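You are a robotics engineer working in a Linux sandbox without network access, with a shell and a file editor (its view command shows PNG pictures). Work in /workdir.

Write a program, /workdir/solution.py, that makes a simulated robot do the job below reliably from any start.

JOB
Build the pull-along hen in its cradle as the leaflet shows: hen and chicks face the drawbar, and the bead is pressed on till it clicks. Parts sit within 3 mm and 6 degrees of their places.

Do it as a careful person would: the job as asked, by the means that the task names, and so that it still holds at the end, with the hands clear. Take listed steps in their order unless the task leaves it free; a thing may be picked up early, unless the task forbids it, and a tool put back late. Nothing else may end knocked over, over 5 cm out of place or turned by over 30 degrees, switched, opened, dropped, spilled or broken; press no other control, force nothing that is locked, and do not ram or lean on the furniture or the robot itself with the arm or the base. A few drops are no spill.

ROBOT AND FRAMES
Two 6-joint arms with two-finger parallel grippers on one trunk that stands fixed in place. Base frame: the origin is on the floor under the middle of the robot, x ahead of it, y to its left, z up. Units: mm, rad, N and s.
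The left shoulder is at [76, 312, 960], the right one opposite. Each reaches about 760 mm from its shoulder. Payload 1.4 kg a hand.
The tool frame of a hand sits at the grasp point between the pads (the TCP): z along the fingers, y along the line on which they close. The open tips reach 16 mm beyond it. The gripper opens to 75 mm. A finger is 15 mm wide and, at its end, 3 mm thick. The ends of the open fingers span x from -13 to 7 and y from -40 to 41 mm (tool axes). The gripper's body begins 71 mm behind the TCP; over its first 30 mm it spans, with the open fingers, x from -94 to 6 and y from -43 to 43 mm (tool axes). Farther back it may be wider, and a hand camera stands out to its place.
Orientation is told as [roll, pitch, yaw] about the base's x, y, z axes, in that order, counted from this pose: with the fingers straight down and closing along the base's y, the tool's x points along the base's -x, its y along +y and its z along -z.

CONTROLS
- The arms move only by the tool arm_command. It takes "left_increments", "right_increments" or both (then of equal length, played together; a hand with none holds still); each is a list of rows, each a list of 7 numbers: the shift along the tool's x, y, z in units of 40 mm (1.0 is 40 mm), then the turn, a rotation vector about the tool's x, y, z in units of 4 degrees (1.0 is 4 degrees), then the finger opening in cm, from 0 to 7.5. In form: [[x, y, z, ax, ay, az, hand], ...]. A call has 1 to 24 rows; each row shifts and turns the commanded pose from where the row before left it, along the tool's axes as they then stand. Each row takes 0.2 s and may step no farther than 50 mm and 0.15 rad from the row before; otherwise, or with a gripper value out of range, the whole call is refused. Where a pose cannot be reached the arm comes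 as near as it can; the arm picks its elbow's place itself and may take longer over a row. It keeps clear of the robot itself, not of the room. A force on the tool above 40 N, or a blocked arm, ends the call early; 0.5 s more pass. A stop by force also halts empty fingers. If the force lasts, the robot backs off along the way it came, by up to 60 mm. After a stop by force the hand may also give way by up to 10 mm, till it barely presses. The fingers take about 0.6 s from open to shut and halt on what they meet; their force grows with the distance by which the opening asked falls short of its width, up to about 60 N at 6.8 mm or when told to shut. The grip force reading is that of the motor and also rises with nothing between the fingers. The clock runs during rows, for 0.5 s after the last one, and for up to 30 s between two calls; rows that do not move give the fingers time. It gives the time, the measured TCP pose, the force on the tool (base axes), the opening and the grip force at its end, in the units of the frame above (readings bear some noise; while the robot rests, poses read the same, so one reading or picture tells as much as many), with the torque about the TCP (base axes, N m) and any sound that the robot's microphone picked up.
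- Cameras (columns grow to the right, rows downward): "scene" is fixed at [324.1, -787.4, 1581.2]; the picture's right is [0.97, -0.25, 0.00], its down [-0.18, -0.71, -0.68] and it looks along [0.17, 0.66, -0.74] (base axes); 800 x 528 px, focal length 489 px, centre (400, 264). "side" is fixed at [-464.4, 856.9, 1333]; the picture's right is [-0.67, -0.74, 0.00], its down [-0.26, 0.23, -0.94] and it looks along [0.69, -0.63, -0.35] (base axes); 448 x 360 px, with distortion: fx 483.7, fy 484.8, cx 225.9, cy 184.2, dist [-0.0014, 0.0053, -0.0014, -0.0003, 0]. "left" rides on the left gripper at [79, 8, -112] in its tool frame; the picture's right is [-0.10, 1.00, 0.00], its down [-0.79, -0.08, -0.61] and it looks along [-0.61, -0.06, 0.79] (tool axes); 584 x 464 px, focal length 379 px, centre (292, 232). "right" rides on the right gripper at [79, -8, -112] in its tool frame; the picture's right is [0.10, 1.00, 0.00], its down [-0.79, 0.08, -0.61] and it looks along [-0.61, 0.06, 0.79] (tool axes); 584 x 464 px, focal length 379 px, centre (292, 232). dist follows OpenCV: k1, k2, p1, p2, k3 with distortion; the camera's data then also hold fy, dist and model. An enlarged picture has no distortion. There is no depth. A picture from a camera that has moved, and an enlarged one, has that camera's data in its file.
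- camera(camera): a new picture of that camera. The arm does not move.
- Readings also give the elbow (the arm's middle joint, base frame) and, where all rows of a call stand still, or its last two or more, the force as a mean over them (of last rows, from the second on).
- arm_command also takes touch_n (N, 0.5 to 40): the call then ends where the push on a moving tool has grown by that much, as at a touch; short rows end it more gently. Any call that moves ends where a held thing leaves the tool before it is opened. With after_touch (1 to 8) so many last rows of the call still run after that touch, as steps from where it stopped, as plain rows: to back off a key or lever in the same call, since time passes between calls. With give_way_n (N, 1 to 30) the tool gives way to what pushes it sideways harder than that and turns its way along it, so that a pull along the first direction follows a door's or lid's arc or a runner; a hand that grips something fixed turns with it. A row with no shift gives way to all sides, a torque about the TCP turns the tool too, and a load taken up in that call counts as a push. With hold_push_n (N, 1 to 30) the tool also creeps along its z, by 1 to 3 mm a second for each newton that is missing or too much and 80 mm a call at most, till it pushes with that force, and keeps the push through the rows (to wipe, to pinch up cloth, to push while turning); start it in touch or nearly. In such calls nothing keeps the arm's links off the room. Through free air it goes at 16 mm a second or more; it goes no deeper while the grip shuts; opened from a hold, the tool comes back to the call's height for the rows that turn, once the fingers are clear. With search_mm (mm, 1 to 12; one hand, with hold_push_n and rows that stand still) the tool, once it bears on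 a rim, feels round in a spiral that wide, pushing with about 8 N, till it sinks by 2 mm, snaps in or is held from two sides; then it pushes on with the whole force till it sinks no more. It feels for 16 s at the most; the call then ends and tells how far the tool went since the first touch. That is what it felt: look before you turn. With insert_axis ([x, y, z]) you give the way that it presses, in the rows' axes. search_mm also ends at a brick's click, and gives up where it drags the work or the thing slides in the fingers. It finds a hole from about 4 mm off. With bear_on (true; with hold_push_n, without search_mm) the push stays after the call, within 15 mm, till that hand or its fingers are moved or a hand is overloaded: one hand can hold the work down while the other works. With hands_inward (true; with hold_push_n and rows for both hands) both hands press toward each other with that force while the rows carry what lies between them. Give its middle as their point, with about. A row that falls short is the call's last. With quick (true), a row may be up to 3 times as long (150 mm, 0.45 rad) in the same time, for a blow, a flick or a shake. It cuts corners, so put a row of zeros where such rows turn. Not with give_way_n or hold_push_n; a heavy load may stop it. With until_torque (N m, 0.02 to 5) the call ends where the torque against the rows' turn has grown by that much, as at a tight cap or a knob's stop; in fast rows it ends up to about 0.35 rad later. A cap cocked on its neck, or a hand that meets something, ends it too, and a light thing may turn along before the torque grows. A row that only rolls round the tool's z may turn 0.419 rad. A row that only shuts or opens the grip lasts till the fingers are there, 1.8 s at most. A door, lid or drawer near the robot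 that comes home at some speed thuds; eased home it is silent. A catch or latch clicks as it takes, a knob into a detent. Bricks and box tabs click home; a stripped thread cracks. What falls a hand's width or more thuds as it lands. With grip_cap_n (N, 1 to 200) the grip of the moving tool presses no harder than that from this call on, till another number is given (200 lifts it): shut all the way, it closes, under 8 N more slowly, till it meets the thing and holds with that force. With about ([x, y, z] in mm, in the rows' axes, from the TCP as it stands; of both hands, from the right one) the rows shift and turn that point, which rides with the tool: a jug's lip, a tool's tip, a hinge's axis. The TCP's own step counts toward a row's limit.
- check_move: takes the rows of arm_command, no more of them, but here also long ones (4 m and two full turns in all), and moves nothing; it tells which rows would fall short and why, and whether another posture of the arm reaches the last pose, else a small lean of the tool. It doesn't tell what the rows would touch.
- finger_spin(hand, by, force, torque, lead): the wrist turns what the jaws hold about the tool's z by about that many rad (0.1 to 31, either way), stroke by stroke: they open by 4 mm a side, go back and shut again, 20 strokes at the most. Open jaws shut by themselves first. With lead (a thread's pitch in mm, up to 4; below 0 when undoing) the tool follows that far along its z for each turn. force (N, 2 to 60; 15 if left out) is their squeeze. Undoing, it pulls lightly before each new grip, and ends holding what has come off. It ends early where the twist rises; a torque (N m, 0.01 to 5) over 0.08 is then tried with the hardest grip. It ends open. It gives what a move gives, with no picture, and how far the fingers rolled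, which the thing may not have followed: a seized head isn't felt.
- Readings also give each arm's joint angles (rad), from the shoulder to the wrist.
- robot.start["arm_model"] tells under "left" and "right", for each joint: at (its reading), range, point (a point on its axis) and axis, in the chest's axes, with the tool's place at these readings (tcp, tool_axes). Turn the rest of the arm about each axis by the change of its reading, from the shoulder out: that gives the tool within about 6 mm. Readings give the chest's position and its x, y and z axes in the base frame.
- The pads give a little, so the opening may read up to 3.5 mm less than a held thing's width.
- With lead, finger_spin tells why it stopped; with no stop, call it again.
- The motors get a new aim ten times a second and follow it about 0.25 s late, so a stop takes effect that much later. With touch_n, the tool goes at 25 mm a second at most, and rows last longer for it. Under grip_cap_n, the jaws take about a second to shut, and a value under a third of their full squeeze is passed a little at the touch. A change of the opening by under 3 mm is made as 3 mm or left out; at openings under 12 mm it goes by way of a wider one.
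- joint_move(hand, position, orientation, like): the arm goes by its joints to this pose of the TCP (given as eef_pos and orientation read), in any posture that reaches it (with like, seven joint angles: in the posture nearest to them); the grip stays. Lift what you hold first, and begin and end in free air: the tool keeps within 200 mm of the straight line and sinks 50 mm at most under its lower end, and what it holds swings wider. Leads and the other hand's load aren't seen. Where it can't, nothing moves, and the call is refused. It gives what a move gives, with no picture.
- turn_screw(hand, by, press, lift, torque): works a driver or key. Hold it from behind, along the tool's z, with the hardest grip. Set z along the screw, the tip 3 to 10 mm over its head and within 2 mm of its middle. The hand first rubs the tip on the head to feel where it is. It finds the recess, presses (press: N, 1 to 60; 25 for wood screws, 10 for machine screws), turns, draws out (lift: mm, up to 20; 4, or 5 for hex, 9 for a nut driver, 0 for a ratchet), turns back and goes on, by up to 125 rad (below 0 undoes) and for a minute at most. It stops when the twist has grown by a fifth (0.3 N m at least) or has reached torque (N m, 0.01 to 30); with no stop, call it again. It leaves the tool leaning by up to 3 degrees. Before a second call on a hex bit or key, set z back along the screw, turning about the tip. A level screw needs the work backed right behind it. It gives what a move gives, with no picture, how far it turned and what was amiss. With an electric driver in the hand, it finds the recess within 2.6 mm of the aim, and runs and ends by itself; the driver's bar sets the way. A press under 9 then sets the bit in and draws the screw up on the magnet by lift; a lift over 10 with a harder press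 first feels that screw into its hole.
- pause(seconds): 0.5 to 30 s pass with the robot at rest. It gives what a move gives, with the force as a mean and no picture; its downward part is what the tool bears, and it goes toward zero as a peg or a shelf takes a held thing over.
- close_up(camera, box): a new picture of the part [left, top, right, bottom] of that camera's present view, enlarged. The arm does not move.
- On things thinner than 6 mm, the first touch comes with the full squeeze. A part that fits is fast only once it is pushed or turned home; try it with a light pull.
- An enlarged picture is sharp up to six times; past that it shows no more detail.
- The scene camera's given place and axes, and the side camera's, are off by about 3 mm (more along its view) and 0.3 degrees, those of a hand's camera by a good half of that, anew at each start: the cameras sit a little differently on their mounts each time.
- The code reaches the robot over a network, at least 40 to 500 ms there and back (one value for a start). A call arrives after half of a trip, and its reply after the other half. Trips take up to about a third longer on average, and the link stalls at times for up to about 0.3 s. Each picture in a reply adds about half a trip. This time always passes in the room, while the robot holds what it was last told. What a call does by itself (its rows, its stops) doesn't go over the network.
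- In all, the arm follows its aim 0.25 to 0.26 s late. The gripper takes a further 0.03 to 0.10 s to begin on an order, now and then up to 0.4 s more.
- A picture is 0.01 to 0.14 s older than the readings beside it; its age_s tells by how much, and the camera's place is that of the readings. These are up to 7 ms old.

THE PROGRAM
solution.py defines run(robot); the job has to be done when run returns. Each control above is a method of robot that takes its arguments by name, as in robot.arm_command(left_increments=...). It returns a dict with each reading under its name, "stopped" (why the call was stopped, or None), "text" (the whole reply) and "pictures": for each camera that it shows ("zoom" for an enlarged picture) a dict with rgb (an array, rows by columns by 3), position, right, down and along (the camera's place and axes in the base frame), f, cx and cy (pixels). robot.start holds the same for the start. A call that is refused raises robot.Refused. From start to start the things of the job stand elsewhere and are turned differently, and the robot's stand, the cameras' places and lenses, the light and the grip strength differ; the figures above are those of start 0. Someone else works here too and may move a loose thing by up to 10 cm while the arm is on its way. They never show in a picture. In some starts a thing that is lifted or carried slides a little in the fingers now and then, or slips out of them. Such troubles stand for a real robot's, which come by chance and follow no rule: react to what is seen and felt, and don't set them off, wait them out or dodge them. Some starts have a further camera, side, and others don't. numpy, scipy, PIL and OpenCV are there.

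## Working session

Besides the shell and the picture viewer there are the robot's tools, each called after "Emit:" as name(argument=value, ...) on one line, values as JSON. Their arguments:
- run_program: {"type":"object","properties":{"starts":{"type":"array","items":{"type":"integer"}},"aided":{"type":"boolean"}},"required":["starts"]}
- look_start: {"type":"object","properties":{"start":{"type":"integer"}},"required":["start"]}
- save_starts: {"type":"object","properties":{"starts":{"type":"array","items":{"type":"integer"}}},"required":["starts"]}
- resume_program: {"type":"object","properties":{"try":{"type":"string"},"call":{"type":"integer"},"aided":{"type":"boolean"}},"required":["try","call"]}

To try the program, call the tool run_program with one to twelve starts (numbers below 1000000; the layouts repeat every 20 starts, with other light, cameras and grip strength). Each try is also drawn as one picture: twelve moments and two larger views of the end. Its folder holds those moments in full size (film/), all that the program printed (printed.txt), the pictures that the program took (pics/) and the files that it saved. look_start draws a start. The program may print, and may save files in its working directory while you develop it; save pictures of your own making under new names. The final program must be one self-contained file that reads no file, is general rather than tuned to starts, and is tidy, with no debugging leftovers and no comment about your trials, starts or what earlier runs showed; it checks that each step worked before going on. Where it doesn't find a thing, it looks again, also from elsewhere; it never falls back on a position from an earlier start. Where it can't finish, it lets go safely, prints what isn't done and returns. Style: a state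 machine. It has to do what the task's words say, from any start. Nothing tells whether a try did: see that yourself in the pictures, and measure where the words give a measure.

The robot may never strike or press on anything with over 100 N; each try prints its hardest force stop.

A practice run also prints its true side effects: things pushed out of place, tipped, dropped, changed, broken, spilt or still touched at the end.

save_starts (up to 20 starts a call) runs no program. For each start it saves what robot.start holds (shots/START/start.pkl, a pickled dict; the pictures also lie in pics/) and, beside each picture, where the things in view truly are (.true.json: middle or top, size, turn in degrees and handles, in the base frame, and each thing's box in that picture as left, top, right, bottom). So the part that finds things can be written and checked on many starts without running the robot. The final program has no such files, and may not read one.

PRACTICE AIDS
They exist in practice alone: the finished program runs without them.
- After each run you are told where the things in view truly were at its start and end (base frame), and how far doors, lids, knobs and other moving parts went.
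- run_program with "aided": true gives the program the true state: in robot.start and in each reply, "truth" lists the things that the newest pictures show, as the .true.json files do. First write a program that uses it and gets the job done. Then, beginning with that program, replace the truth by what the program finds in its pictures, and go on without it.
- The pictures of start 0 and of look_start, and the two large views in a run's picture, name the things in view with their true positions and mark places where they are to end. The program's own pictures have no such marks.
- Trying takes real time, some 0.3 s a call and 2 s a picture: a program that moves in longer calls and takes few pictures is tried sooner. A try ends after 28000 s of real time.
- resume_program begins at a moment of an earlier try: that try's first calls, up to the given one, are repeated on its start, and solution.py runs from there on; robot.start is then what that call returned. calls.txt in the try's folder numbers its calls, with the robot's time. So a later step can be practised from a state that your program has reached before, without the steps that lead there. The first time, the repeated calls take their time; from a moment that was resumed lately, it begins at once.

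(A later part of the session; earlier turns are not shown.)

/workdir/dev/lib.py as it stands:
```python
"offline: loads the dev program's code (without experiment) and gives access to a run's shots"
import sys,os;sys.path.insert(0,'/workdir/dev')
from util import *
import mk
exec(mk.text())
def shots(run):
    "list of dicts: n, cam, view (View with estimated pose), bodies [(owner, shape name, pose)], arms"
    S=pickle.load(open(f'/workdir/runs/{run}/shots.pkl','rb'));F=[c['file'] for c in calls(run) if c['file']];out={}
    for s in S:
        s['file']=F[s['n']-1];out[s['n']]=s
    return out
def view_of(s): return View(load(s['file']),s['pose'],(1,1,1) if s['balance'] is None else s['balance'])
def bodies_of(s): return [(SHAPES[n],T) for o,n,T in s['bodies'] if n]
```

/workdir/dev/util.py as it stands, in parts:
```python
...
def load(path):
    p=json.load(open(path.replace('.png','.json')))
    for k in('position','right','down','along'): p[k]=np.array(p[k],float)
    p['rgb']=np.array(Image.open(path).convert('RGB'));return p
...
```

View /tmp/a.png

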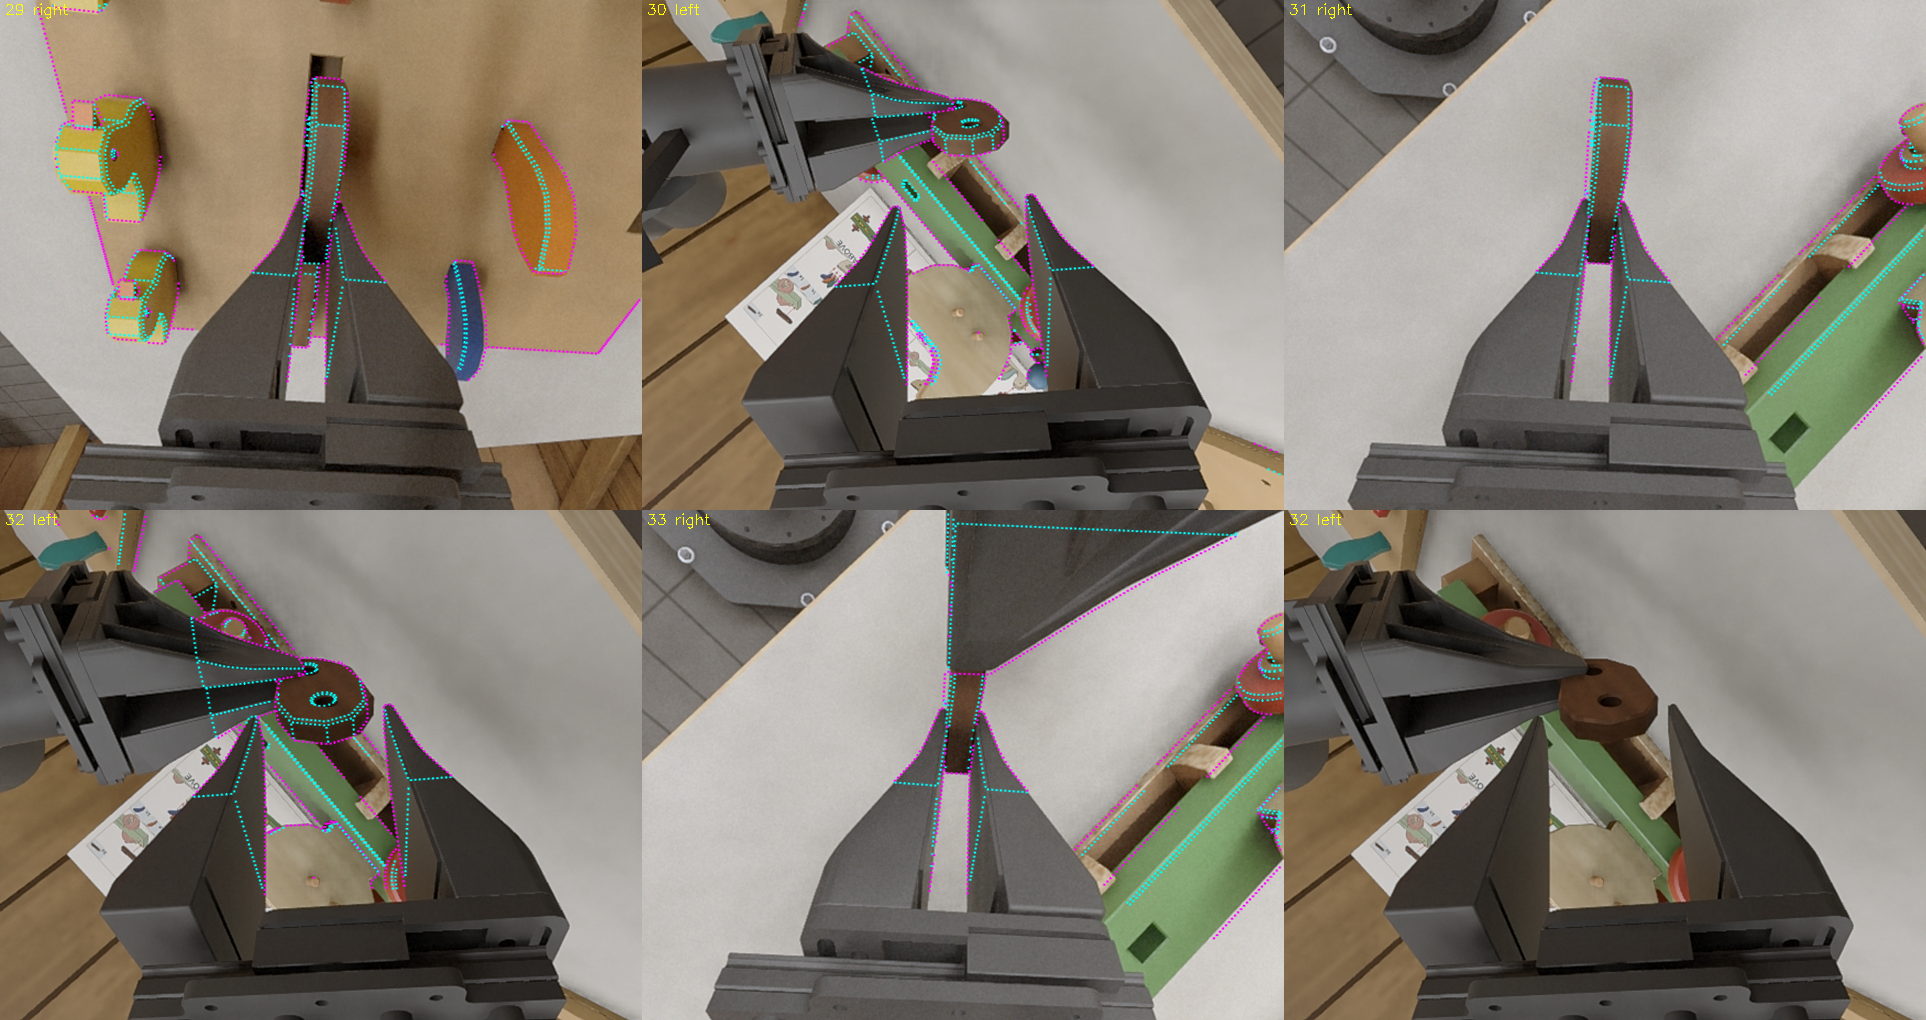

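```bash
cd /workdir/dev; cat refit.py opt.py; cat models.py; cat devparts.py; python3 -c "
import pickle,numpy as np
P=pickle.load(open('params.pkl','rb'))
for k in('wing','comb','teal','orange','blue','chick','hen'):
  for j in P:
    if j.startswith(k): print(j,np.round(P[j],1).tolist())"
```

```text
"refit shapes from the shots of runs: refit([(run,[shot numbers])],free)"
from opt import *
r=np.radians
def gather(sets):
    views=[];cams={};poses={'fixed':[frame(),frame(),[1e-3]*3+[1e-5]*3]};meta=[]
    for run,ns,*skip in sets:
        S=shots(run);last={}
        for n in ns:
            if n not in S: continue
            s=S[n];v=view_of(s);cams[run,n]=[frame(),[1,1,1,r(.2),r(.2),r(.2)] if s['cam']!='scene' else [3,3,5,r(.3),r(.3),r(.3)]];views.append((v,(run,n),v.pose.copy()));B=[]
            for i,(o,k,T) in enumerate(s['bodies']):
                if not k or (skip and (k,n) in skip[0]): continue
                if o in('left','right'):
                    if o==s['cam']: B.append((k,'fixed',T))
                    continue
                held=any(np.linalg.norm(place(T,SHAPES[k].middle)-a['pose'][:3,3])<(70 if k=='hen' else 28) and a['gap']<60 for a in s['arms'].values()) and k not in('chassis','cradle','tray1','tray2')
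                if i not in last or held or last[i][1] or apart(poses[last[i][0]][1],T)[0]>2 or apart(poses[last[i][0]][1],T)[1]>2:
                    key=(run,i,n);poses[key]=[T,T,[1,1,.1,1e-4,1e-4,r(.5)] if k in('tray1','tray2','cradle') else [1,1,1,r(2),r(2),r(2)]]
                else: key=last[i][0]
                last[i]=(key,held);B.append((k,key,frame()))
            meta.append(B)
    return views,cams,poses,meta
def show(views,cams,poses,meta,P,keys,cols=3,s=1):
    Sh={n:make(n,P) for n in SHAPES};ims=[]
    for key in keys:
        i=[v[1] for v in views].index(key);v,ck,base=views[i];v.pose=base@cams[ck][0];im=overlay(v,[(Sh[s],poses[k][0]@T) for s,k,T in meta[i]],gamma=.7);ims.append(cv2.resize(im,(584,int(584*im.shape[0]/im.shape[1]))))
    tile(ims,cols,'/tmp/a.png')
from lib import *
import scipy.sparse as sp
DEP={'chassis':['ch','slot_hen','slot_chick','axle','post'],'cradle':['cradle'],'wheel':['wheel'],'pin':['pin'],'bar':['bar','barh'],'teal':['teal','ten_feather','flat'],'orange':['orange','ten_feather','flat'],'blue':['blue','ten_feather','flat'],'comb':['comb','ten_comb','flat'],'chick':['chick','chickx','ten_chick','cbeak'],'wing':['wing','wingx'],'hen':['hen','henx','sock','beak','wattle','ten_hen'],'tray1':['tray1'],'tray2':['tray2'],'bead':['bead'],'fingerA':['finger'],'fingerB':['finger']}
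def save(P,f='params.pkl'): pickle.dump(P,open(f,'wb'))
def optimise(P,views,cams,poses,bodies_of,sched,free,shape_sigma=1.5,P0=None,sig={}):
    """views: list of (View, camkey, basepose); cams: key->[delta frame, sigma6]; poses: key->[T, T0, sigma6]; bodies_of(view idx,P)->list of (shape name, pose key, local T)"""
    P0=P0 or {k:v.copy() for k,v in P.items()}
    cols={};n=0
    for k in free: cols['P',k]=n;n+=P[k].size
    for k in cams: cols['C',k]=n;n+=6
    for k in poses: cols['T',k]=n;n+=6
    for reach,blur,width in sched:
        names=set(b[0] for i in range(len(views)) for b in bodies_of(i,P));S={s:make(s,P) for s in names}
        dV={}
        for s in names:
            dV[s]=[]
            for k in DEP.get(s,[]):
                if k in free:
                    for j in range(P[k].size):
                        Q=dict(P);Q[k]=P[k].copy();Q[k].flat[j]+=.01;d=(make(s,Q).points-S[s].points)/.01
                        if np.abs(d).max()>1e-6: dV[s].append((cols['P',k]+j,d))
        Js=[];Ws=[];Ss=[];own=[]
        for i,(v,ck,base) in enumerate(views):
            v.pose=base@cams[ck][0];B=bodies_of(i,P);W=[(S[s],poses[k][0]@T) for s,k,T in B];D=Drawing(v,W)
            dL=[]
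            for k in('lay2','layw'):
                if k in free:
                    for j in range(P[k].size):
                        Q=dict(P);Q[k]=P[k].copy();Q[k].flat[j]+=1;dL.append((cols['P',k]+j,[b[2][:3,3]-a[2][:3,3] for a,b in zip(B,bodies_of(i,Q))]))
            for b,(s,k,T) in enumerate(B):
                if s in('palm','fingerA','fingerB') and 'finger' not in free: continue
                e=D.edges(b,6,500)
                if len(e['pixel'])<3: continue
                if width>2.5:
                    e={kk:x[e['outline']] for kk,x in e.items()}
                    if len(e['pixel'])<3: continue
                wh,sc=edge_candidates(v,e,reach,blur);J=np.zeros((len(wh),n),np.float32)
                r=motion_rows(v,W[b][1],e);ab=S[s].edges[e['edge']]
                for c,d in dV[s]: J[:,c]=((d[ab[:,0]]*(1-e['share'][:,None])+d[ab[:,1]]*e['share'][:,None])*r[:,:3]).sum(1)
                for c,d in dL: J[:,c]=r[:,:3]@(T[:3,:3].T@d[b])
                J[:,cols['T',k]:cols['T',k]+6]=motion_rows(v,poses[k][0],dict(e,point=place(T,e['point'])))
                J[:,cols['C',ck]:cols['C',ck]+6]=-motion_rows(v,v.pose,dict(e,point=place(inv(v.pose)@W[b][1],e['point'])))
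                Js.append(sp.csr_matrix(J));Ws.append(wh);Ss.append(sc);own+=[s]*len(wh)
        J=sp.vstack(Js).tocsr().astype(float);wh=np.vstack(Ws);sc=np.vstack(Ss);own=np.array(own)
        pri=np.zeros(n);r0=np.zeros(n)
        for k in free: c=cols['P',k];pri[c:c+P[k].size]=1/(shape_sigma*(3 if k in('cradle','tray1','tray2','lay2') else 1))**2;r0[c:c+P[k].size]=(P0[k]-P[k]).ravel()
        for k in sig: c=cols['P',k];pri[c:c+P[k].size]=1/np.broadcast_to(sig[k],P[k].shape).ravel()**2
        for k,(d,s) in cams.items(): c=cols['C',k];pri[c:c+6]=1/np.array(s)**2;r0[c:c+6]=offset(d,frame())
        for k,(T,T0,s) in poses.items(): c=cols['T',k];pri[c:c+6]=1/np.array(s)**2;r0[c:c+6]=offset(T,T0)
        x=np.zeros(n)
        for wd in np.geomspace(max(width,reach*.6),width,6):
            m,w=match(wh,sc,J@x,wd);w=w/(.5*wd+.7)**2*.5
            H=(J.T@sp.diags(w)@J).toarray()+np.diag(pri);x=x+np.linalg.solve(H,J.T@(w*m)+pri*(r0-x))
        m,w=match(wh,sc,J@x,1.5)
        print(reach,width,' '.join(f'{s}:{np.mean((np.abs(m)<1)[own==s]):.2f}' for s in sorted(names) if (own==s).any()),flush=True)
        for k in free: c=cols['P',k];P[k]=P[k]+x[c:c+P[k].size].reshape(P[k].shape)
        for k in cams: c=cols['C',k];cams[k][0]=nudged(cams[k][0],x[c:c+6])
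        for k in poses: c=cols['T',k];poses[k][0]=nudged(poses[k][0],x[c:c+6])
    return P
def tenoned(o,width,depth,cy,cz):
    o=np.array(o,float);o[0,1]=o[-1,1]=0;w=width/2
    return np.vstack([o,[(-w,0),(-w,-depth+cz),(-w+cy,-depth),(w-cy,-depth),(w,-depth+cz),(w,0)]])
def along_x(y,z): return frame([0,y,z])@UPRIGHT
def make(name,P):
    s=Shape()
    if name=='fingerA': return finger(P['finger'],1)
    if name=='fingerB': return finger(P['finger'],-1)
    if name=='palm': return Shape().slab('dark',oblong(-44,0,100,100),-101,-59,plain=True).done()
    if name=='chassis':
        hw,f,r,t,b=P['ch'];y,w,l,c=P['slot_hen'];sc=P['slot_chick']
        s.slab('green',[(-hw,r),(hw,r),(hw,f),(-hw,f)],-t,0,b,[(oblong(0,y,w,l),c)]+[(oblong(0,yy,sc[3],sc[4]),sc[5]) for yy in sc[:3]])
        yf,yr,z,ra,tip,c,hx,hr=P['axle']
        for yy in(yf,yr):
            s.turned('beech',[(ra,hw),(ra,tip-c),(ra-c,tip)],at=along_x(yy,z))
            s.turned('beech',[(ra-c,-tip),(ra,-tip+c),(ra,-hw)],at=along_x(yy,z))
        y,w,h,r,top,c=P['post']
        s.slab('beech',oblong(0,y,w,w),0,h).turned('beech',[(r,h),(r,top-c),(r-c,top)],16,at=frame([0,y,0]))
    if name=='cradle':
        hw,hl,z0,z1,bw,b1,b0,bt,y1,y2,th,xo,tt=P['cradle']
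        s.slab('cradle',oblong(0,0,2*hw,2*hl),z0,z1)
        for sg in(1,-1): s.slab('cradle',oblong(0,sg*(b1+b0)/2,2*bw,b1-b0),z1,bt)
        for y in(y1,y2):
            s.slab('cradle',oblong(0,y,2*xo,2*th),z1,tt,plain=True)
    if name=='wheel':
        R,w,b,rh,wh,bh,rb,cb=P['wheel']
        s.turned(['beech']*2+['red']*5+['beech']*7,[(rh-bh,-wh),(rh,-wh+bh),(rh,-w),(R-b,-w),(R,-w+b),(R,w-b),(R-b,w),(rh,w),(rh,wh-bh),(rh-bh,wh),(rb+cb,wh),(rb,wh-cb),(rb,-wh+cb),(rb+cb,-wh)] ,32,at=UPRIGHT,tube=True)
    if name=='pin':
        R,h0,h1,b,r,c,b0=P['pin']
        s.turned('walnut',[(r-c,0),(r,c),(r,h0),(R-b0,h0),(R,h0+b0),(R,h1-b),(R-b,h1)])
    if name=='bar':
        o=P['bar'];t,b,q,c,y,r,c2=P['barh']
        o=np.vstack([o,o[:-1][::-1]*[-1,1]])
        s.slab('walnut',o,0,t,b,[(oblong(0,0,q,q),c),(circle(0,y,r,16),c2)])
    if name=='bead': s.turned('bead',P['bead'],24)
    if name in('teal','orange','blue','comb'):
        s.slab('red' if name=='comb' else name,tenoned(P[name],*P['ten_comb' if name=='comb' else 'ten_feather']),-P['flat'][0],P['flat'][0],P['flat'][1],at=UPRIGHT)
    if name=='chick':
        t,b,ey,ez,er=P['chickx']
        o=np.array(P['chick']);o[0,1]=o[-1,1]=0
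        s.slab('yellow',tenoned(o,*P['ten_chick']),-t,t,b,at=UPRIGHT)
        s.slab('dark',circle(ey,ez,er,10),-t-.1,t+.1,at=UPRIGHT)
        s.slab('orange',P['cbeak'][:3],-P['cbeak'][3,0],P['cbeak'][3,0],at=UPRIGHT)
    if name=='wing':
        t,b,y,r,c=P['wingx']
        s.slab('walnut',P['wing'],-t,t,b,[(circle(y,0,r,16),c),(circle(-y,0,r,16),c)],at=UPRIGHT)
    if name=='hen':
        t,ti,b,y1,y2,z,r,tip,c,ey,ez,er=P['henx'];o=np.array(P['hen']);o[0,1]=o[-1,1]=0;o[10,1]=o[9,1];o[15,1]=o[14,1]
        s.slab('birch',o,ti,t,b,at=UPRIGHT).slab('birch',o,-t,-ti,b,at=UPRIGHT)
        k=P['sock'];w=k[4]/2
        def notch(y,z): return [(y+w,z),(y+w,z-14),(y-w,z-14),(y-w,z)]
        core=np.vstack([o[:10],notch(k[0],o[9,1]),o[10:15]]+[notch(y,o[14,1]) for y in k[1:4]]+[o[15:]])
        s.slab('beech',core,-ti,ti,at=UPRIGHT)
        k=P['ten_hen'];s.slab('beech',tenoned([(0,0)],*k[:4])[1:],-k[4],k[4],at=UPRIGHT,plain=True)
        for y in(y1,y2):
            s.turned('beech',[(r,t),(r,tip-c),(r-c,tip)],16,at=along_x(y,z)).turned('beech',[(r-c,-tip),(r,-tip+c),(r,-t)],16,at=along_x(y,z))
        s.slab('dark',circle(ey,ez,er,12),-t-.1,t+.1,at=UPRIGHT)
        for n,pt in(('beak','yellow'),('wattle','red')): s.slab(pt,P[n][:-1],-P[n][-1,0],P[n][-1,0],at=UPRIGHT)
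    if name in('tray1','tray2'):
        x0,x1,y0,y1,h=P[name];s.slab('board',[(x0,y0),(x1,y0),(x1,y1),(x0,y1)],0,h)
    return s.done()
def finger(F,sg):
    S=[(wound([(x0,sg*y0),(x1,sg*y0),(x1,sg*y1),(x0,sg*y1)],1),z) for z,x0,x1,y0,y1 in F[::-1]]
    return Shape().loft('dark',S[:5],plain=True).loft('dark',S[4:]).done()

SHAPES={n:make(n,P) for n in('chassis','cradle','tray1','tray2','bar','bead','wheel','pin','hen','teal','orange','blue','comb','wing','chick','fingerA','fingerB','palm')}
def _limb(r,l): return Shape().turned('dark',[(r*.6,-r),(r,-r*.4),(r,l+r*.4),(r*.6,l+r)],8,plain=True).done()
LIMBS=[_limb(42,264),_limb(36,252),_limb(42,74)]
MOTOR=Shape().turned('dark',[(38,-205),(38,-100)],8,at=frame([-44,0,0]),plain=True).done()
LENS=Shape().slab('dark',oblong(81,0,22,40),-124,-100,plain=True).slab('dark',oblong(30,0,80,26),-124,-104,plain=True).done()
def hand_bodies(T,gap):
    return [(SHAPES['fingerA'],T@frame([0,gap/2,0])),(SHAPES['fingerB'],T@frame([0,-gap/2,0])),(SHAPES['palm'],T),(MOTOR,T),(LENS,T)]
def arm_bodies(arm):
    pts,ax,R=arm.chain.joints(arm.q);out=hand_bodies(arm.pose,arm.gap)
    return out+[(s,frame(pts[k+1],tool_axes(pts[k+2]-pts[k+1],ax[1]))) for k,s in enumerate(LIMBS)]
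FINGER=P['finger']
wing [[27.8, -6.5], [28.4, 3.4], [21.4, 14.5], [7.4, 17.6], [-12.4, 11.7], [-29.6, 12.6], [-22.9, -4.2], [-11.7, -15.5], [5.3, -18.0], [20.3, -14.5]]
wingx [5.0, 1.0, 13.0, 4.3, 0.5]
comb [[13.8, 1.0], [19.5, 9.4], [17.3, 15.4], [12.3, 16.4], [7.4, 12.5], [5.2, 20.5], [0.4, 23.4], [-4.6, 20.4], [-6.7, 12.6], [-11.6, 16.5], [-16.7, 15.5], [-18.6, 9.3], [-13.4, 1.0]]
teal [[7.4, 1.5], [6.8, 15.2], [8.3, 31.3], [8.1, 41.5], [4.2, 51.7], [-2.8, 60.7], [-6.7, 60.0], [-11.3, 49.6], [-12.7, 39.5], [-10.6, 28.1], [-8.0, 17.1], [-7.3, 9.1], [-8.0, 1.5]]
orange [[7.8, 1.5], [5.2, 16.9], [3.5, 32.0], [-0.5, 43.1], [-8.2, 51.6], [-19.5, 56.8], [-22.6, 54.4], [-22.3, 44.4], [-19.8, 34.2], [-13.8, 23.7], [-10.0, 16.0], [-8.2, 9.6], [-7.8, 1.5]]
blue [[6.2, 1.5], [3.5, 12.6], [-0.2, 23.5], [-3.8, 30.8], [-10.7, 38.1], [-21.1, 41.7], [-32.3, 39.8], [-33.6, 36.1], [-29.5, 28.8], [-24.3, 22.5], [-13.9, 14.5], [-9.9, 8.0], [-9.0, 1.5]]
chick [[9.7, 1.0], [17.6, 6.2], [18.9, 16.2], [15.9, 24.5], [18.2, 33.8], [18.7, 37.7], [14.4, 44.4], [6.7, 46.5], [-0.3, 42.9], [-3.1, 35.6], [-2.2, 26.5], [-11.0, 23.5], [-21.2, 26.6], [-18.9, 16.6], [-16.9, 8.3], [-11.7, 1.0]]
chickx [7.0, 1.0, 10.4, 37.2, 1.5]
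hen [[27.5, 1.0], [26.2, 10.7], [40.0, 18.6], [51.9, 33.5], [57.9, 52.5], [57.9, 71.7], [55.8, 88.5], [59.7, 98.9], [59.0, 113.3], [52.9, 122.6], [26.9, 122.0], [21.8, 110.3], [18.7, 95.2], [11.7, 83.4], [1.5, 78.6], [-59.0, 78.0], [-58.3, 53.3], [-52.2, 33.4], [-40.1, 18.3], [-26.2, 10.5], [-28.3, 1.0]]
henx [10.4, 5.3, 0.9, 18.0, -8.0, 46.6, 3.5, 25.0, 1.3, 45.1, 105.0, 3.0]
```

```bash
cd /workdir && ls && ls dev && wc -l src/*
```

```text
build.sh
dev
mont.py
params.pkl
pics
runs
shots
solution.py
src
start0
_res.py
b
base.py
bench.py
brief.py
calls.py
ck.py
devhooks.py
devparts.py
diag.py
e_vision_old.py
errfit.py
errfit2.py
exp1.py
exp10.py
exp2.py
exp3.py
exp4.py
exp5.py
exp6.py
exp7.py
exp8.py
exp9.py
fake.py
findtest.py
fric.py
fric2.py
fric3.py
fric4.py
full.py
hand007.pkl
hand009_2.pkl
hand009_7.pkl
handfit.py
jl.py
k.py
kin0.py
l
lib.py
mk.py
mktrays.py
models.py
moves.py
opt.py
paints.py
params.pkl
params0.py
params_v1.pkl
plantest.py
play.py
plot.py
rec.py
refit.py
replay_cal.py
res
scenefit.pkl
shapefit.py
shapeopt.py
show.py
simple.py
stiff.py
sub.py
t1.py
t10.py
t11.py
t2.py
t3.py
t4.py
t5.py
t6.py
t7.py
t8.py
t9.py
trays.pkl
util.py
why.py
worst.py
xlib.py
   105 src/a_math.py
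    70 src/b_kin.py
   135 src/c_shape.py
   350 src/e_vision.py
    64 src/f_belief.py
   188 src/g_arm.py
   200 src/h_cell.py
   134 src/i_find.py
   273 src/i_plan.py
   328 src/j_route.py
   214 src/k_travel.py
    72 src/l_search.py
   487 src/m_job.py
  2620 total
```

```bash
cd /workdir && cat dev/models.py && cat dev/devparts.py && cat dev/refit.py && cat dev/opt.py
```

```text
def tenoned(o,width,depth,cy,cz):
    o=np.array(o,float);o[0,1]=o[-1,1]=0;w=width/2
    return np.vstack([o,[(-w,0),(-w,-depth+cz),(-w+cy,-depth),(w-cy,-depth),(w,-depth+cz),(w,0)]])
def along_x(y,z): return frame([0,y,z])@UPRIGHT
def make(name,P):
    s=Shape()
    if name=='fingerA': return finger(P['finger'],1)
    if name=='fingerB': return finger(P['finger'],-1)
    if name=='palm': return Shape().slab('dark',oblong(-44,0,100,100),-101,-59,plain=True).done()
    if name=='chassis':
        hw,f,r,t,b=P['ch'];y,w,l,c=P['slot_hen'];sc=P['slot_chick']
        s.slab('green',[(-hw,r),(hw,r),(hw,f),(-hw,f)],-t,0,b,[(oblong(0,y,w,l),c)]+[(oblong(0,yy,sc[3],sc[4]),sc[5]) for yy in sc[:3]])
        yf,yr,z,ra,tip,c,hx,hr=P['axle']
        for yy in(yf,yr):
            s.turned('beech',[(ra,hw),(ra,tip-c),(ra-c,tip)],at=along_x(yy,z))
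            s.turned('beech',[(ra-c,-tip),(ra,-tip+c),(ra,-hw)],at=along_x(yy,z))
        y,w,h,r,top,c=P['post']
        s.slab('beech',oblong(0,y,w,w),0,h).turned('beech',[(r,h),(r,top-c),(r-c,top)],16,at=frame([0,y,0]))
    if name=='cradle':
        hw,hl,z0,z1,bw,b1,b0,bt,y1,y2,th,xo,tt=P['cradle']
        s.slab('cradle',oblong(0,0,2*hw,2*hl),z0,z1)
        for sg in(1,-1): s.slab('cradle',oblong(0,sg*(b1+b0)/2,2*bw,b1-b0),z1,bt)
        for y in(y1,y2):
            s.slab('cradle',oblong(0,y,2*xo,2*th),z1,tt,plain=True)
    if name=='wheel':
        R,w,b,rh,wh,bh,rb,cb=P['wheel']
        s.turned(['beech']*2+['red']*5+['beech']*7,[(rh-bh,-wh),(rh,-wh+bh),(rh,-w),(R-b,-w),(R,-w+b),(R,w-b),(R-b,w),(rh,w),(rh,wh-bh),(rh-bh,wh),(rb+cb,wh),(rb,wh-cb),(rb,-wh+cb),(rb+cb,-wh)] ,32,at=UPRIGHT,tube=True)
    if name=='pin':
        R,h0,h1,b,r,c,b0=P['pin']
        s.turned('walnut',[(r-c,0),(r,c),(r,h0),(R-b0,h0),(R,h0+b0),(R,h1-b),(R-b,h1)])
    if name=='bar':
        o=P['bar'];t,b,q,c,y,r,c2=P['barh']
        o=np.vstack([o,o[:-1][::-1]*[-1,1]])
        s.slab('walnut',o,0,t,b,[(oblong(0,0,q,q),c),(circle(0,y,r,16),c2)])
    if name=='bead': s.turned('bead',P['bead'],24)
    if name in('teal','orange','blue','comb'):
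        s.slab('red' if name=='comb' else name,tenoned(P[name],*P['ten_comb' if name=='comb' else 'ten_feather']),-P['flat'][0],P['flat'][0],P['flat'][1],at=UPRIGHT)
    if name=='chick':
        t,b,ey,ez,er=P['chickx']
        o=np.array(P['chick']);o[0,1]=o[-1,1]=0
        s.slab('yellow',tenoned(o,*P['ten_chick']),-t,t,b,at=UPRIGHT)
        s.slab('dark',circle(ey,ez,er,10),-t-.1,t+.1,at=UPRIGHT)
        s.slab('orange',P['cbeak'][:3],-P['cbeak'][3,0],P['cbeak'][3,0],at=UPRIGHT)
    if name=='wing':
        t,b,y,r,c=P['wingx']
        s.slab('walnut',P['wing'],-t,t,b,[(circle(y,0,r,16),c),(circle(-y,0,r,16),c)],at=UPRIGHT)
    if name=='hen':
        t,ti,b,y1,y2,z,r,tip,c,ey,ez,er=P['henx'];o=np.array(P['hen']);o[0,1]=o[-1,1]=0;o[10,1]=o[9,1];o[15,1]=o[14,1]
        s.slab('birch',o,ti,t,b,at=UPRIGHT).slab('birch',o,-t,-ti,b,at=UPRIGHT)
        k=P['sock'];w=k[4]/2
        def notch(y,z): return [(y+w,z),(y+w,z-14),(y-w,z-14),(y-w,z)]
        core=np.vstack([o[:10],notch(k[0],o[9,1]),o[10:15]]+[notch(y,o[14,1]) for y in k[1:4]]+[o[15:]])
        s.slab('beech',core,-ti,ti,at=UPRIGHT)
        k=P['ten_hen'];s.slab('beech',tenoned([(0,0)],*k[:4])[1:],-k[4],k[4],at=UPRIGHT,plain=True)
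        for y in(y1,y2):
            s.turned('beech',[(r,t),(r,tip-c),(r-c,tip)],16,at=along_x(y,z)).turned('beech',[(r-c,-tip),(r,-tip+c),(r,-t)],16,at=along_x(y,z))
        s.slab('dark',circle(ey,ez,er,12),-t-.1,t+.1,at=UPRIGHT)
        for n,pt in(('beak','yellow'),('wattle','red')): s.slab(pt,P[n][:-1],-P[n][-1,0],P[n][-1,0],at=UPRIGHT)
    if name in('tray1','tray2'):
        x0,x1,y0,y1,h=P[name];s.slab('board',[(x0,y0),(x1,y0),(x1,y1),(x0,y1)],0,h)
    return s.done()
def finger(F,sg):
    S=[(wound([(x0,sg*y0),(x1,sg*y0),(x1,sg*y1),(x0,sg*y1)],1),z) for z,x0,x1,y0,y1 in F[::-1]]
    return Shape().loft('dark',S[:5],plain=True).loft('dark',S[4:]).done()

SHAPES={n:make(n,P) for n in('chassis','cradle','tray1','tray2','bar','bead','wheel','pin','hen','teal','orange','blue','comb','wing','chick','fingerA','fingerB','palm')}
def _limb(r,l): return Shape().turned('dark',[(r*.6,-r),(r,-r*.4),(r,l+r*.4),(r*.6,l+r)],8,plain=True).done()
LIMBS=[_limb(42,264),_limb(36,252),_limb(42,74)]
MOTOR=Shape().turned('dark',[(38,-205),(38,-100)],8,at=frame([-44,0,0]),plain=True).done()
LENS=Shape().slab('dark',oblong(81,0,22,40),-124,-100,plain=True).slab('dark',oblong(30,0,80,26),-124,-104,plain=True).done()
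def hand_bodies(T,gap):
    return [(SHAPES['fingerA'],T@frame([0,gap/2,0])),(SHAPES['fingerB'],T@frame([0,-gap/2,0])),(SHAPES['palm'],T),(MOTOR,T),(LENS,T)]
def arm_bodies(arm):
    pts,ax,R=arm.chain.joints(arm.q);out=hand_bodies(arm.pose,arm.gap)
    return out+[(s,frame(pts[k+1],tool_axes(pts[k+2]-pts[k+1],ax[1]))) for k,s in enumerate(LIMBS)]
FINGER=P['finger']
"refit shapes from the shots of runs: refit([(run,[shot numbers])],free)"
from opt import *
r=np.radians
def gather(sets):
    views=[];cams={};poses={'fixed':[frame(),frame(),[1e-3]*3+[1e-5]*3]};meta=[]
    for run,ns,*skip in sets:
        S=shots(run);last={}
        for n in ns:
            if n not in S: continue
            s=S[n];v=view_of(s);cams[run,n]=[frame(),[1,1,1,r(.2),r(.2),r(.2)] if s['cam']!='scene' else [3,3,5,r(.3),r(.3),r(.3)]];views.append((v,(run,n),v.pose.copy()));B=[]
            for i,(o,k,T) in enumerate(s['bodies']):
                if not k or (skip and (k,n) in skip[0]): continue
                if o in('left','right'):
                    if o==s['cam']: B.append((k,'fixed',T))
                    continue
                held=any(np.linalg.norm(place(T,SHAPES[k].middle)-a['pose'][:3,3])<(70 if k=='hen' else 28) and a['gap']<60 for a in s['arms'].values()) and k not in('chassis','cradle','tray1','tray2')
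                if i not in last or held or last[i][1] or apart(poses[last[i][0]][1],T)[0]>2 or apart(poses[last[i][0]][1],T)[1]>2:
                    key=(run,i,n);poses[key]=[T,T,[1,1,.1,1e-4,1e-4,r(.5)] if k in('tray1','tray2','cradle') else [1,1,1,r(2),r(2),r(2)]]
                else: key=last[i][0]
                last[i]=(key,held);B.append((k,key,frame()))
            meta.append(B)
    return views,cams,poses,meta
def show(views,cams,poses,meta,P,keys,cols=3,s=1):
    Sh={n:make(n,P) for n in SHAPES};ims=[]
    for key in keys:
        i=[v[1] for v in views].index(key);v,ck,base=views[i];v.pose=base@cams[ck][0];im=overlay(v,[(Sh[s],poses[k][0]@T) for s,k,T in meta[i]],gamma=.7);ims.append(cv2.resize(im,(584,int(584*im.shape[0]/im.shape[1]))))
    tile(ims,cols,'/tmp/a.png')
from lib import *
import scipy.sparse as sp
DEP={'chassis':['ch','slot_hen','slot_chick','axle','post'],'cradle':['cradle'],'wheel':['wheel'],'pin':['pin'],'bar':['bar','barh'],'teal':['teal','ten_feather','flat'],'orange':['orange','ten_feather','flat'],'blue':['blue','ten_feather','flat'],'comb':['comb','ten_comb','flat'],'chick':['chick','chickx','ten_chick','cbeak'],'wing':['wing','wingx'],'hen':['hen','henx','sock','beak','wattle','ten_hen'],'tray1':['tray1'],'tray2':['tray2'],'bead':['bead'],'fingerA':['finger'],'fingerB':['finger']}
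def save(P,f='params.pkl'): pickle.dump(P,open(f,'wb'))
def optimise(P,views,cams,poses,bodies_of,sched,free,shape_sigma=1.5,P0=None,sig={}):
    """views: list of (View, camkey, basepose); cams: key->[delta frame, sigma6]; poses: key->[T, T0, sigma6]; bodies_of(view idx,P)->list of (shape name, pose key, local T)"""
    P0=P0 or {k:v.copy() for k,v in P.items()}
    cols={};n=0
    for k in free: cols['P',k]=n;n+=P[k].size
    for k in cams: cols['C',k]=n;n+=6
    for k in poses: cols['T',k]=n;n+=6
    for reach,blur,width in sched:
        names=set(b[0] for i in range(len(views)) for b in bodies_of(i,P));S={s:make(s,P) for s in names}
        dV={}
        for s in names:
            dV[s]=[]
            for k in DEP.get(s,[]):
                if k in free:
                    for j in range(P[k].size):
                        Q=dict(P);Q[k]=P[k].copy();Q[k].flat[j]+=.01;d=(make(s,Q).points-S[s].points)/.01
                        if np.abs(d).max()>1e-6: dV[s].append((cols['P',k]+j,d))
        Js=[];Ws=[];Ss=[];own=[]
        for i,(v,ck,base) in enumerate(views):
            v.pose=base@cams[ck][0];B=bodies_of(i,P);W=[(S[s],poses[k][0]@T) for s,k,T in B];D=Drawing(v,W)
            dL=[]
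            for k in('lay2','layw'):
                if k in free:
                    for j in range(P[k].size):
                        Q=dict(P);Q[k]=P[k].copy();Q[k].flat[j]+=1;dL.append((cols['P',k]+j,[b[2][:3,3]-a[2][:3,3] for a,b in zip(B,bodies_of(i,Q))]))
            for b,(s,k,T) in enumerate(B):
                if s in('palm','fingerA','fingerB') and 'finger' not in free: continue
                e=D.edges(b,6,500)
                if len(e['pixel'])<3: continue
                if width>2.5:
                    e={kk:x[e['outline']] for kk,x in e.items()}
                    if len(e['pixel'])<3: continue
                wh,sc=edge_candidates(v,e,reach,blur);J=np.zeros((len(wh),n),np.float32)
                r=motion_rows(v,W[b][1],e);ab=S[s].edges[e['edge']]
                for c,d in dV[s]: J[:,c]=((d[ab[:,0]]*(1-e['share'][:,None])+d[ab[:,1]]*e['share'][:,None])*r[:,:3]).sum(1)
                for c,d in dL: J[:,c]=r[:,:3]@(T[:3,:3].T@d[b])
                J[:,cols['T',k]:cols['T',k]+6]=motion_rows(v,poses[k][0],dict(e,point=place(T,e['point'])))
                J[:,cols['C',ck]:cols['C',ck]+6]=-motion_rows(v,v.pose,dict(e,point=place(inv(v.pose)@W[b][1],e['point'])))
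                Js.append(sp.csr_matrix(J));Ws.append(wh);Ss.append(sc);own+=[s]*len(wh)
        J=sp.vstack(Js).tocsr().astype(float);wh=np.vstack(Ws);sc=np.vstack(Ss);own=np.array(own)
        pri=np.zeros(n);r0=np.zeros(n)
        for k in free: c=cols['P',k];pri[c:c+P[k].size]=1/(shape_sigma*(3 if k in('cradle','tray1','tray2','lay2') else 1))**2;r0[c:c+P[k].size]=(P0[k]-P[k]).ravel()
        for k in sig: c=cols['P',k];pri[c:c+P[k].size]=1/np.broadcast_to(sig[k],P[k].shape).ravel()**2
        for k,(d,s) in cams.items(): c=cols['C',k];pri[c:c+6]=1/np.array(s)**2;r0[c:c+6]=offset(d,frame())
        for k,(T,T0,s) in poses.items(): c=cols['T',k];pri[c:c+6]=1/np.array(s)**2;r0[c:c+6]=offset(T,T0)
        x=np.zeros(n)
        for wd in np.geomspace(max(width,reach*.6),width,6):
            m,w=match(wh,sc,J@x,wd);w=w/(.5*wd+.7)**2*.5
            H=(J.T@sp.diags(w)@J).toarray()+np.diag(pri);x=x+np.linalg.solve(H,J.T@(w*m)+pri*(r0-x))
        m,w=match(wh,sc,J@x,1.5)
        print(reach,width,' '.join(f'{s}:{np.mean((np.abs(m)<1)[own==s]):.2f}' for s in sorted(names) if (own==s).any()),flush=True)
        for k in free: c=cols['P',k];P[k]=P[k]+x[c:c+P[k].size].reshape(P[k].shape)
        for k in cams: c=cols['C',k];cams[k][0]=nudged(cams[k][0],x[c:c+6])
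        for k in poses: c=cols['T',k];poses[k][0]=nudged(poses[k][0],x[c:c+6])
    return P
```

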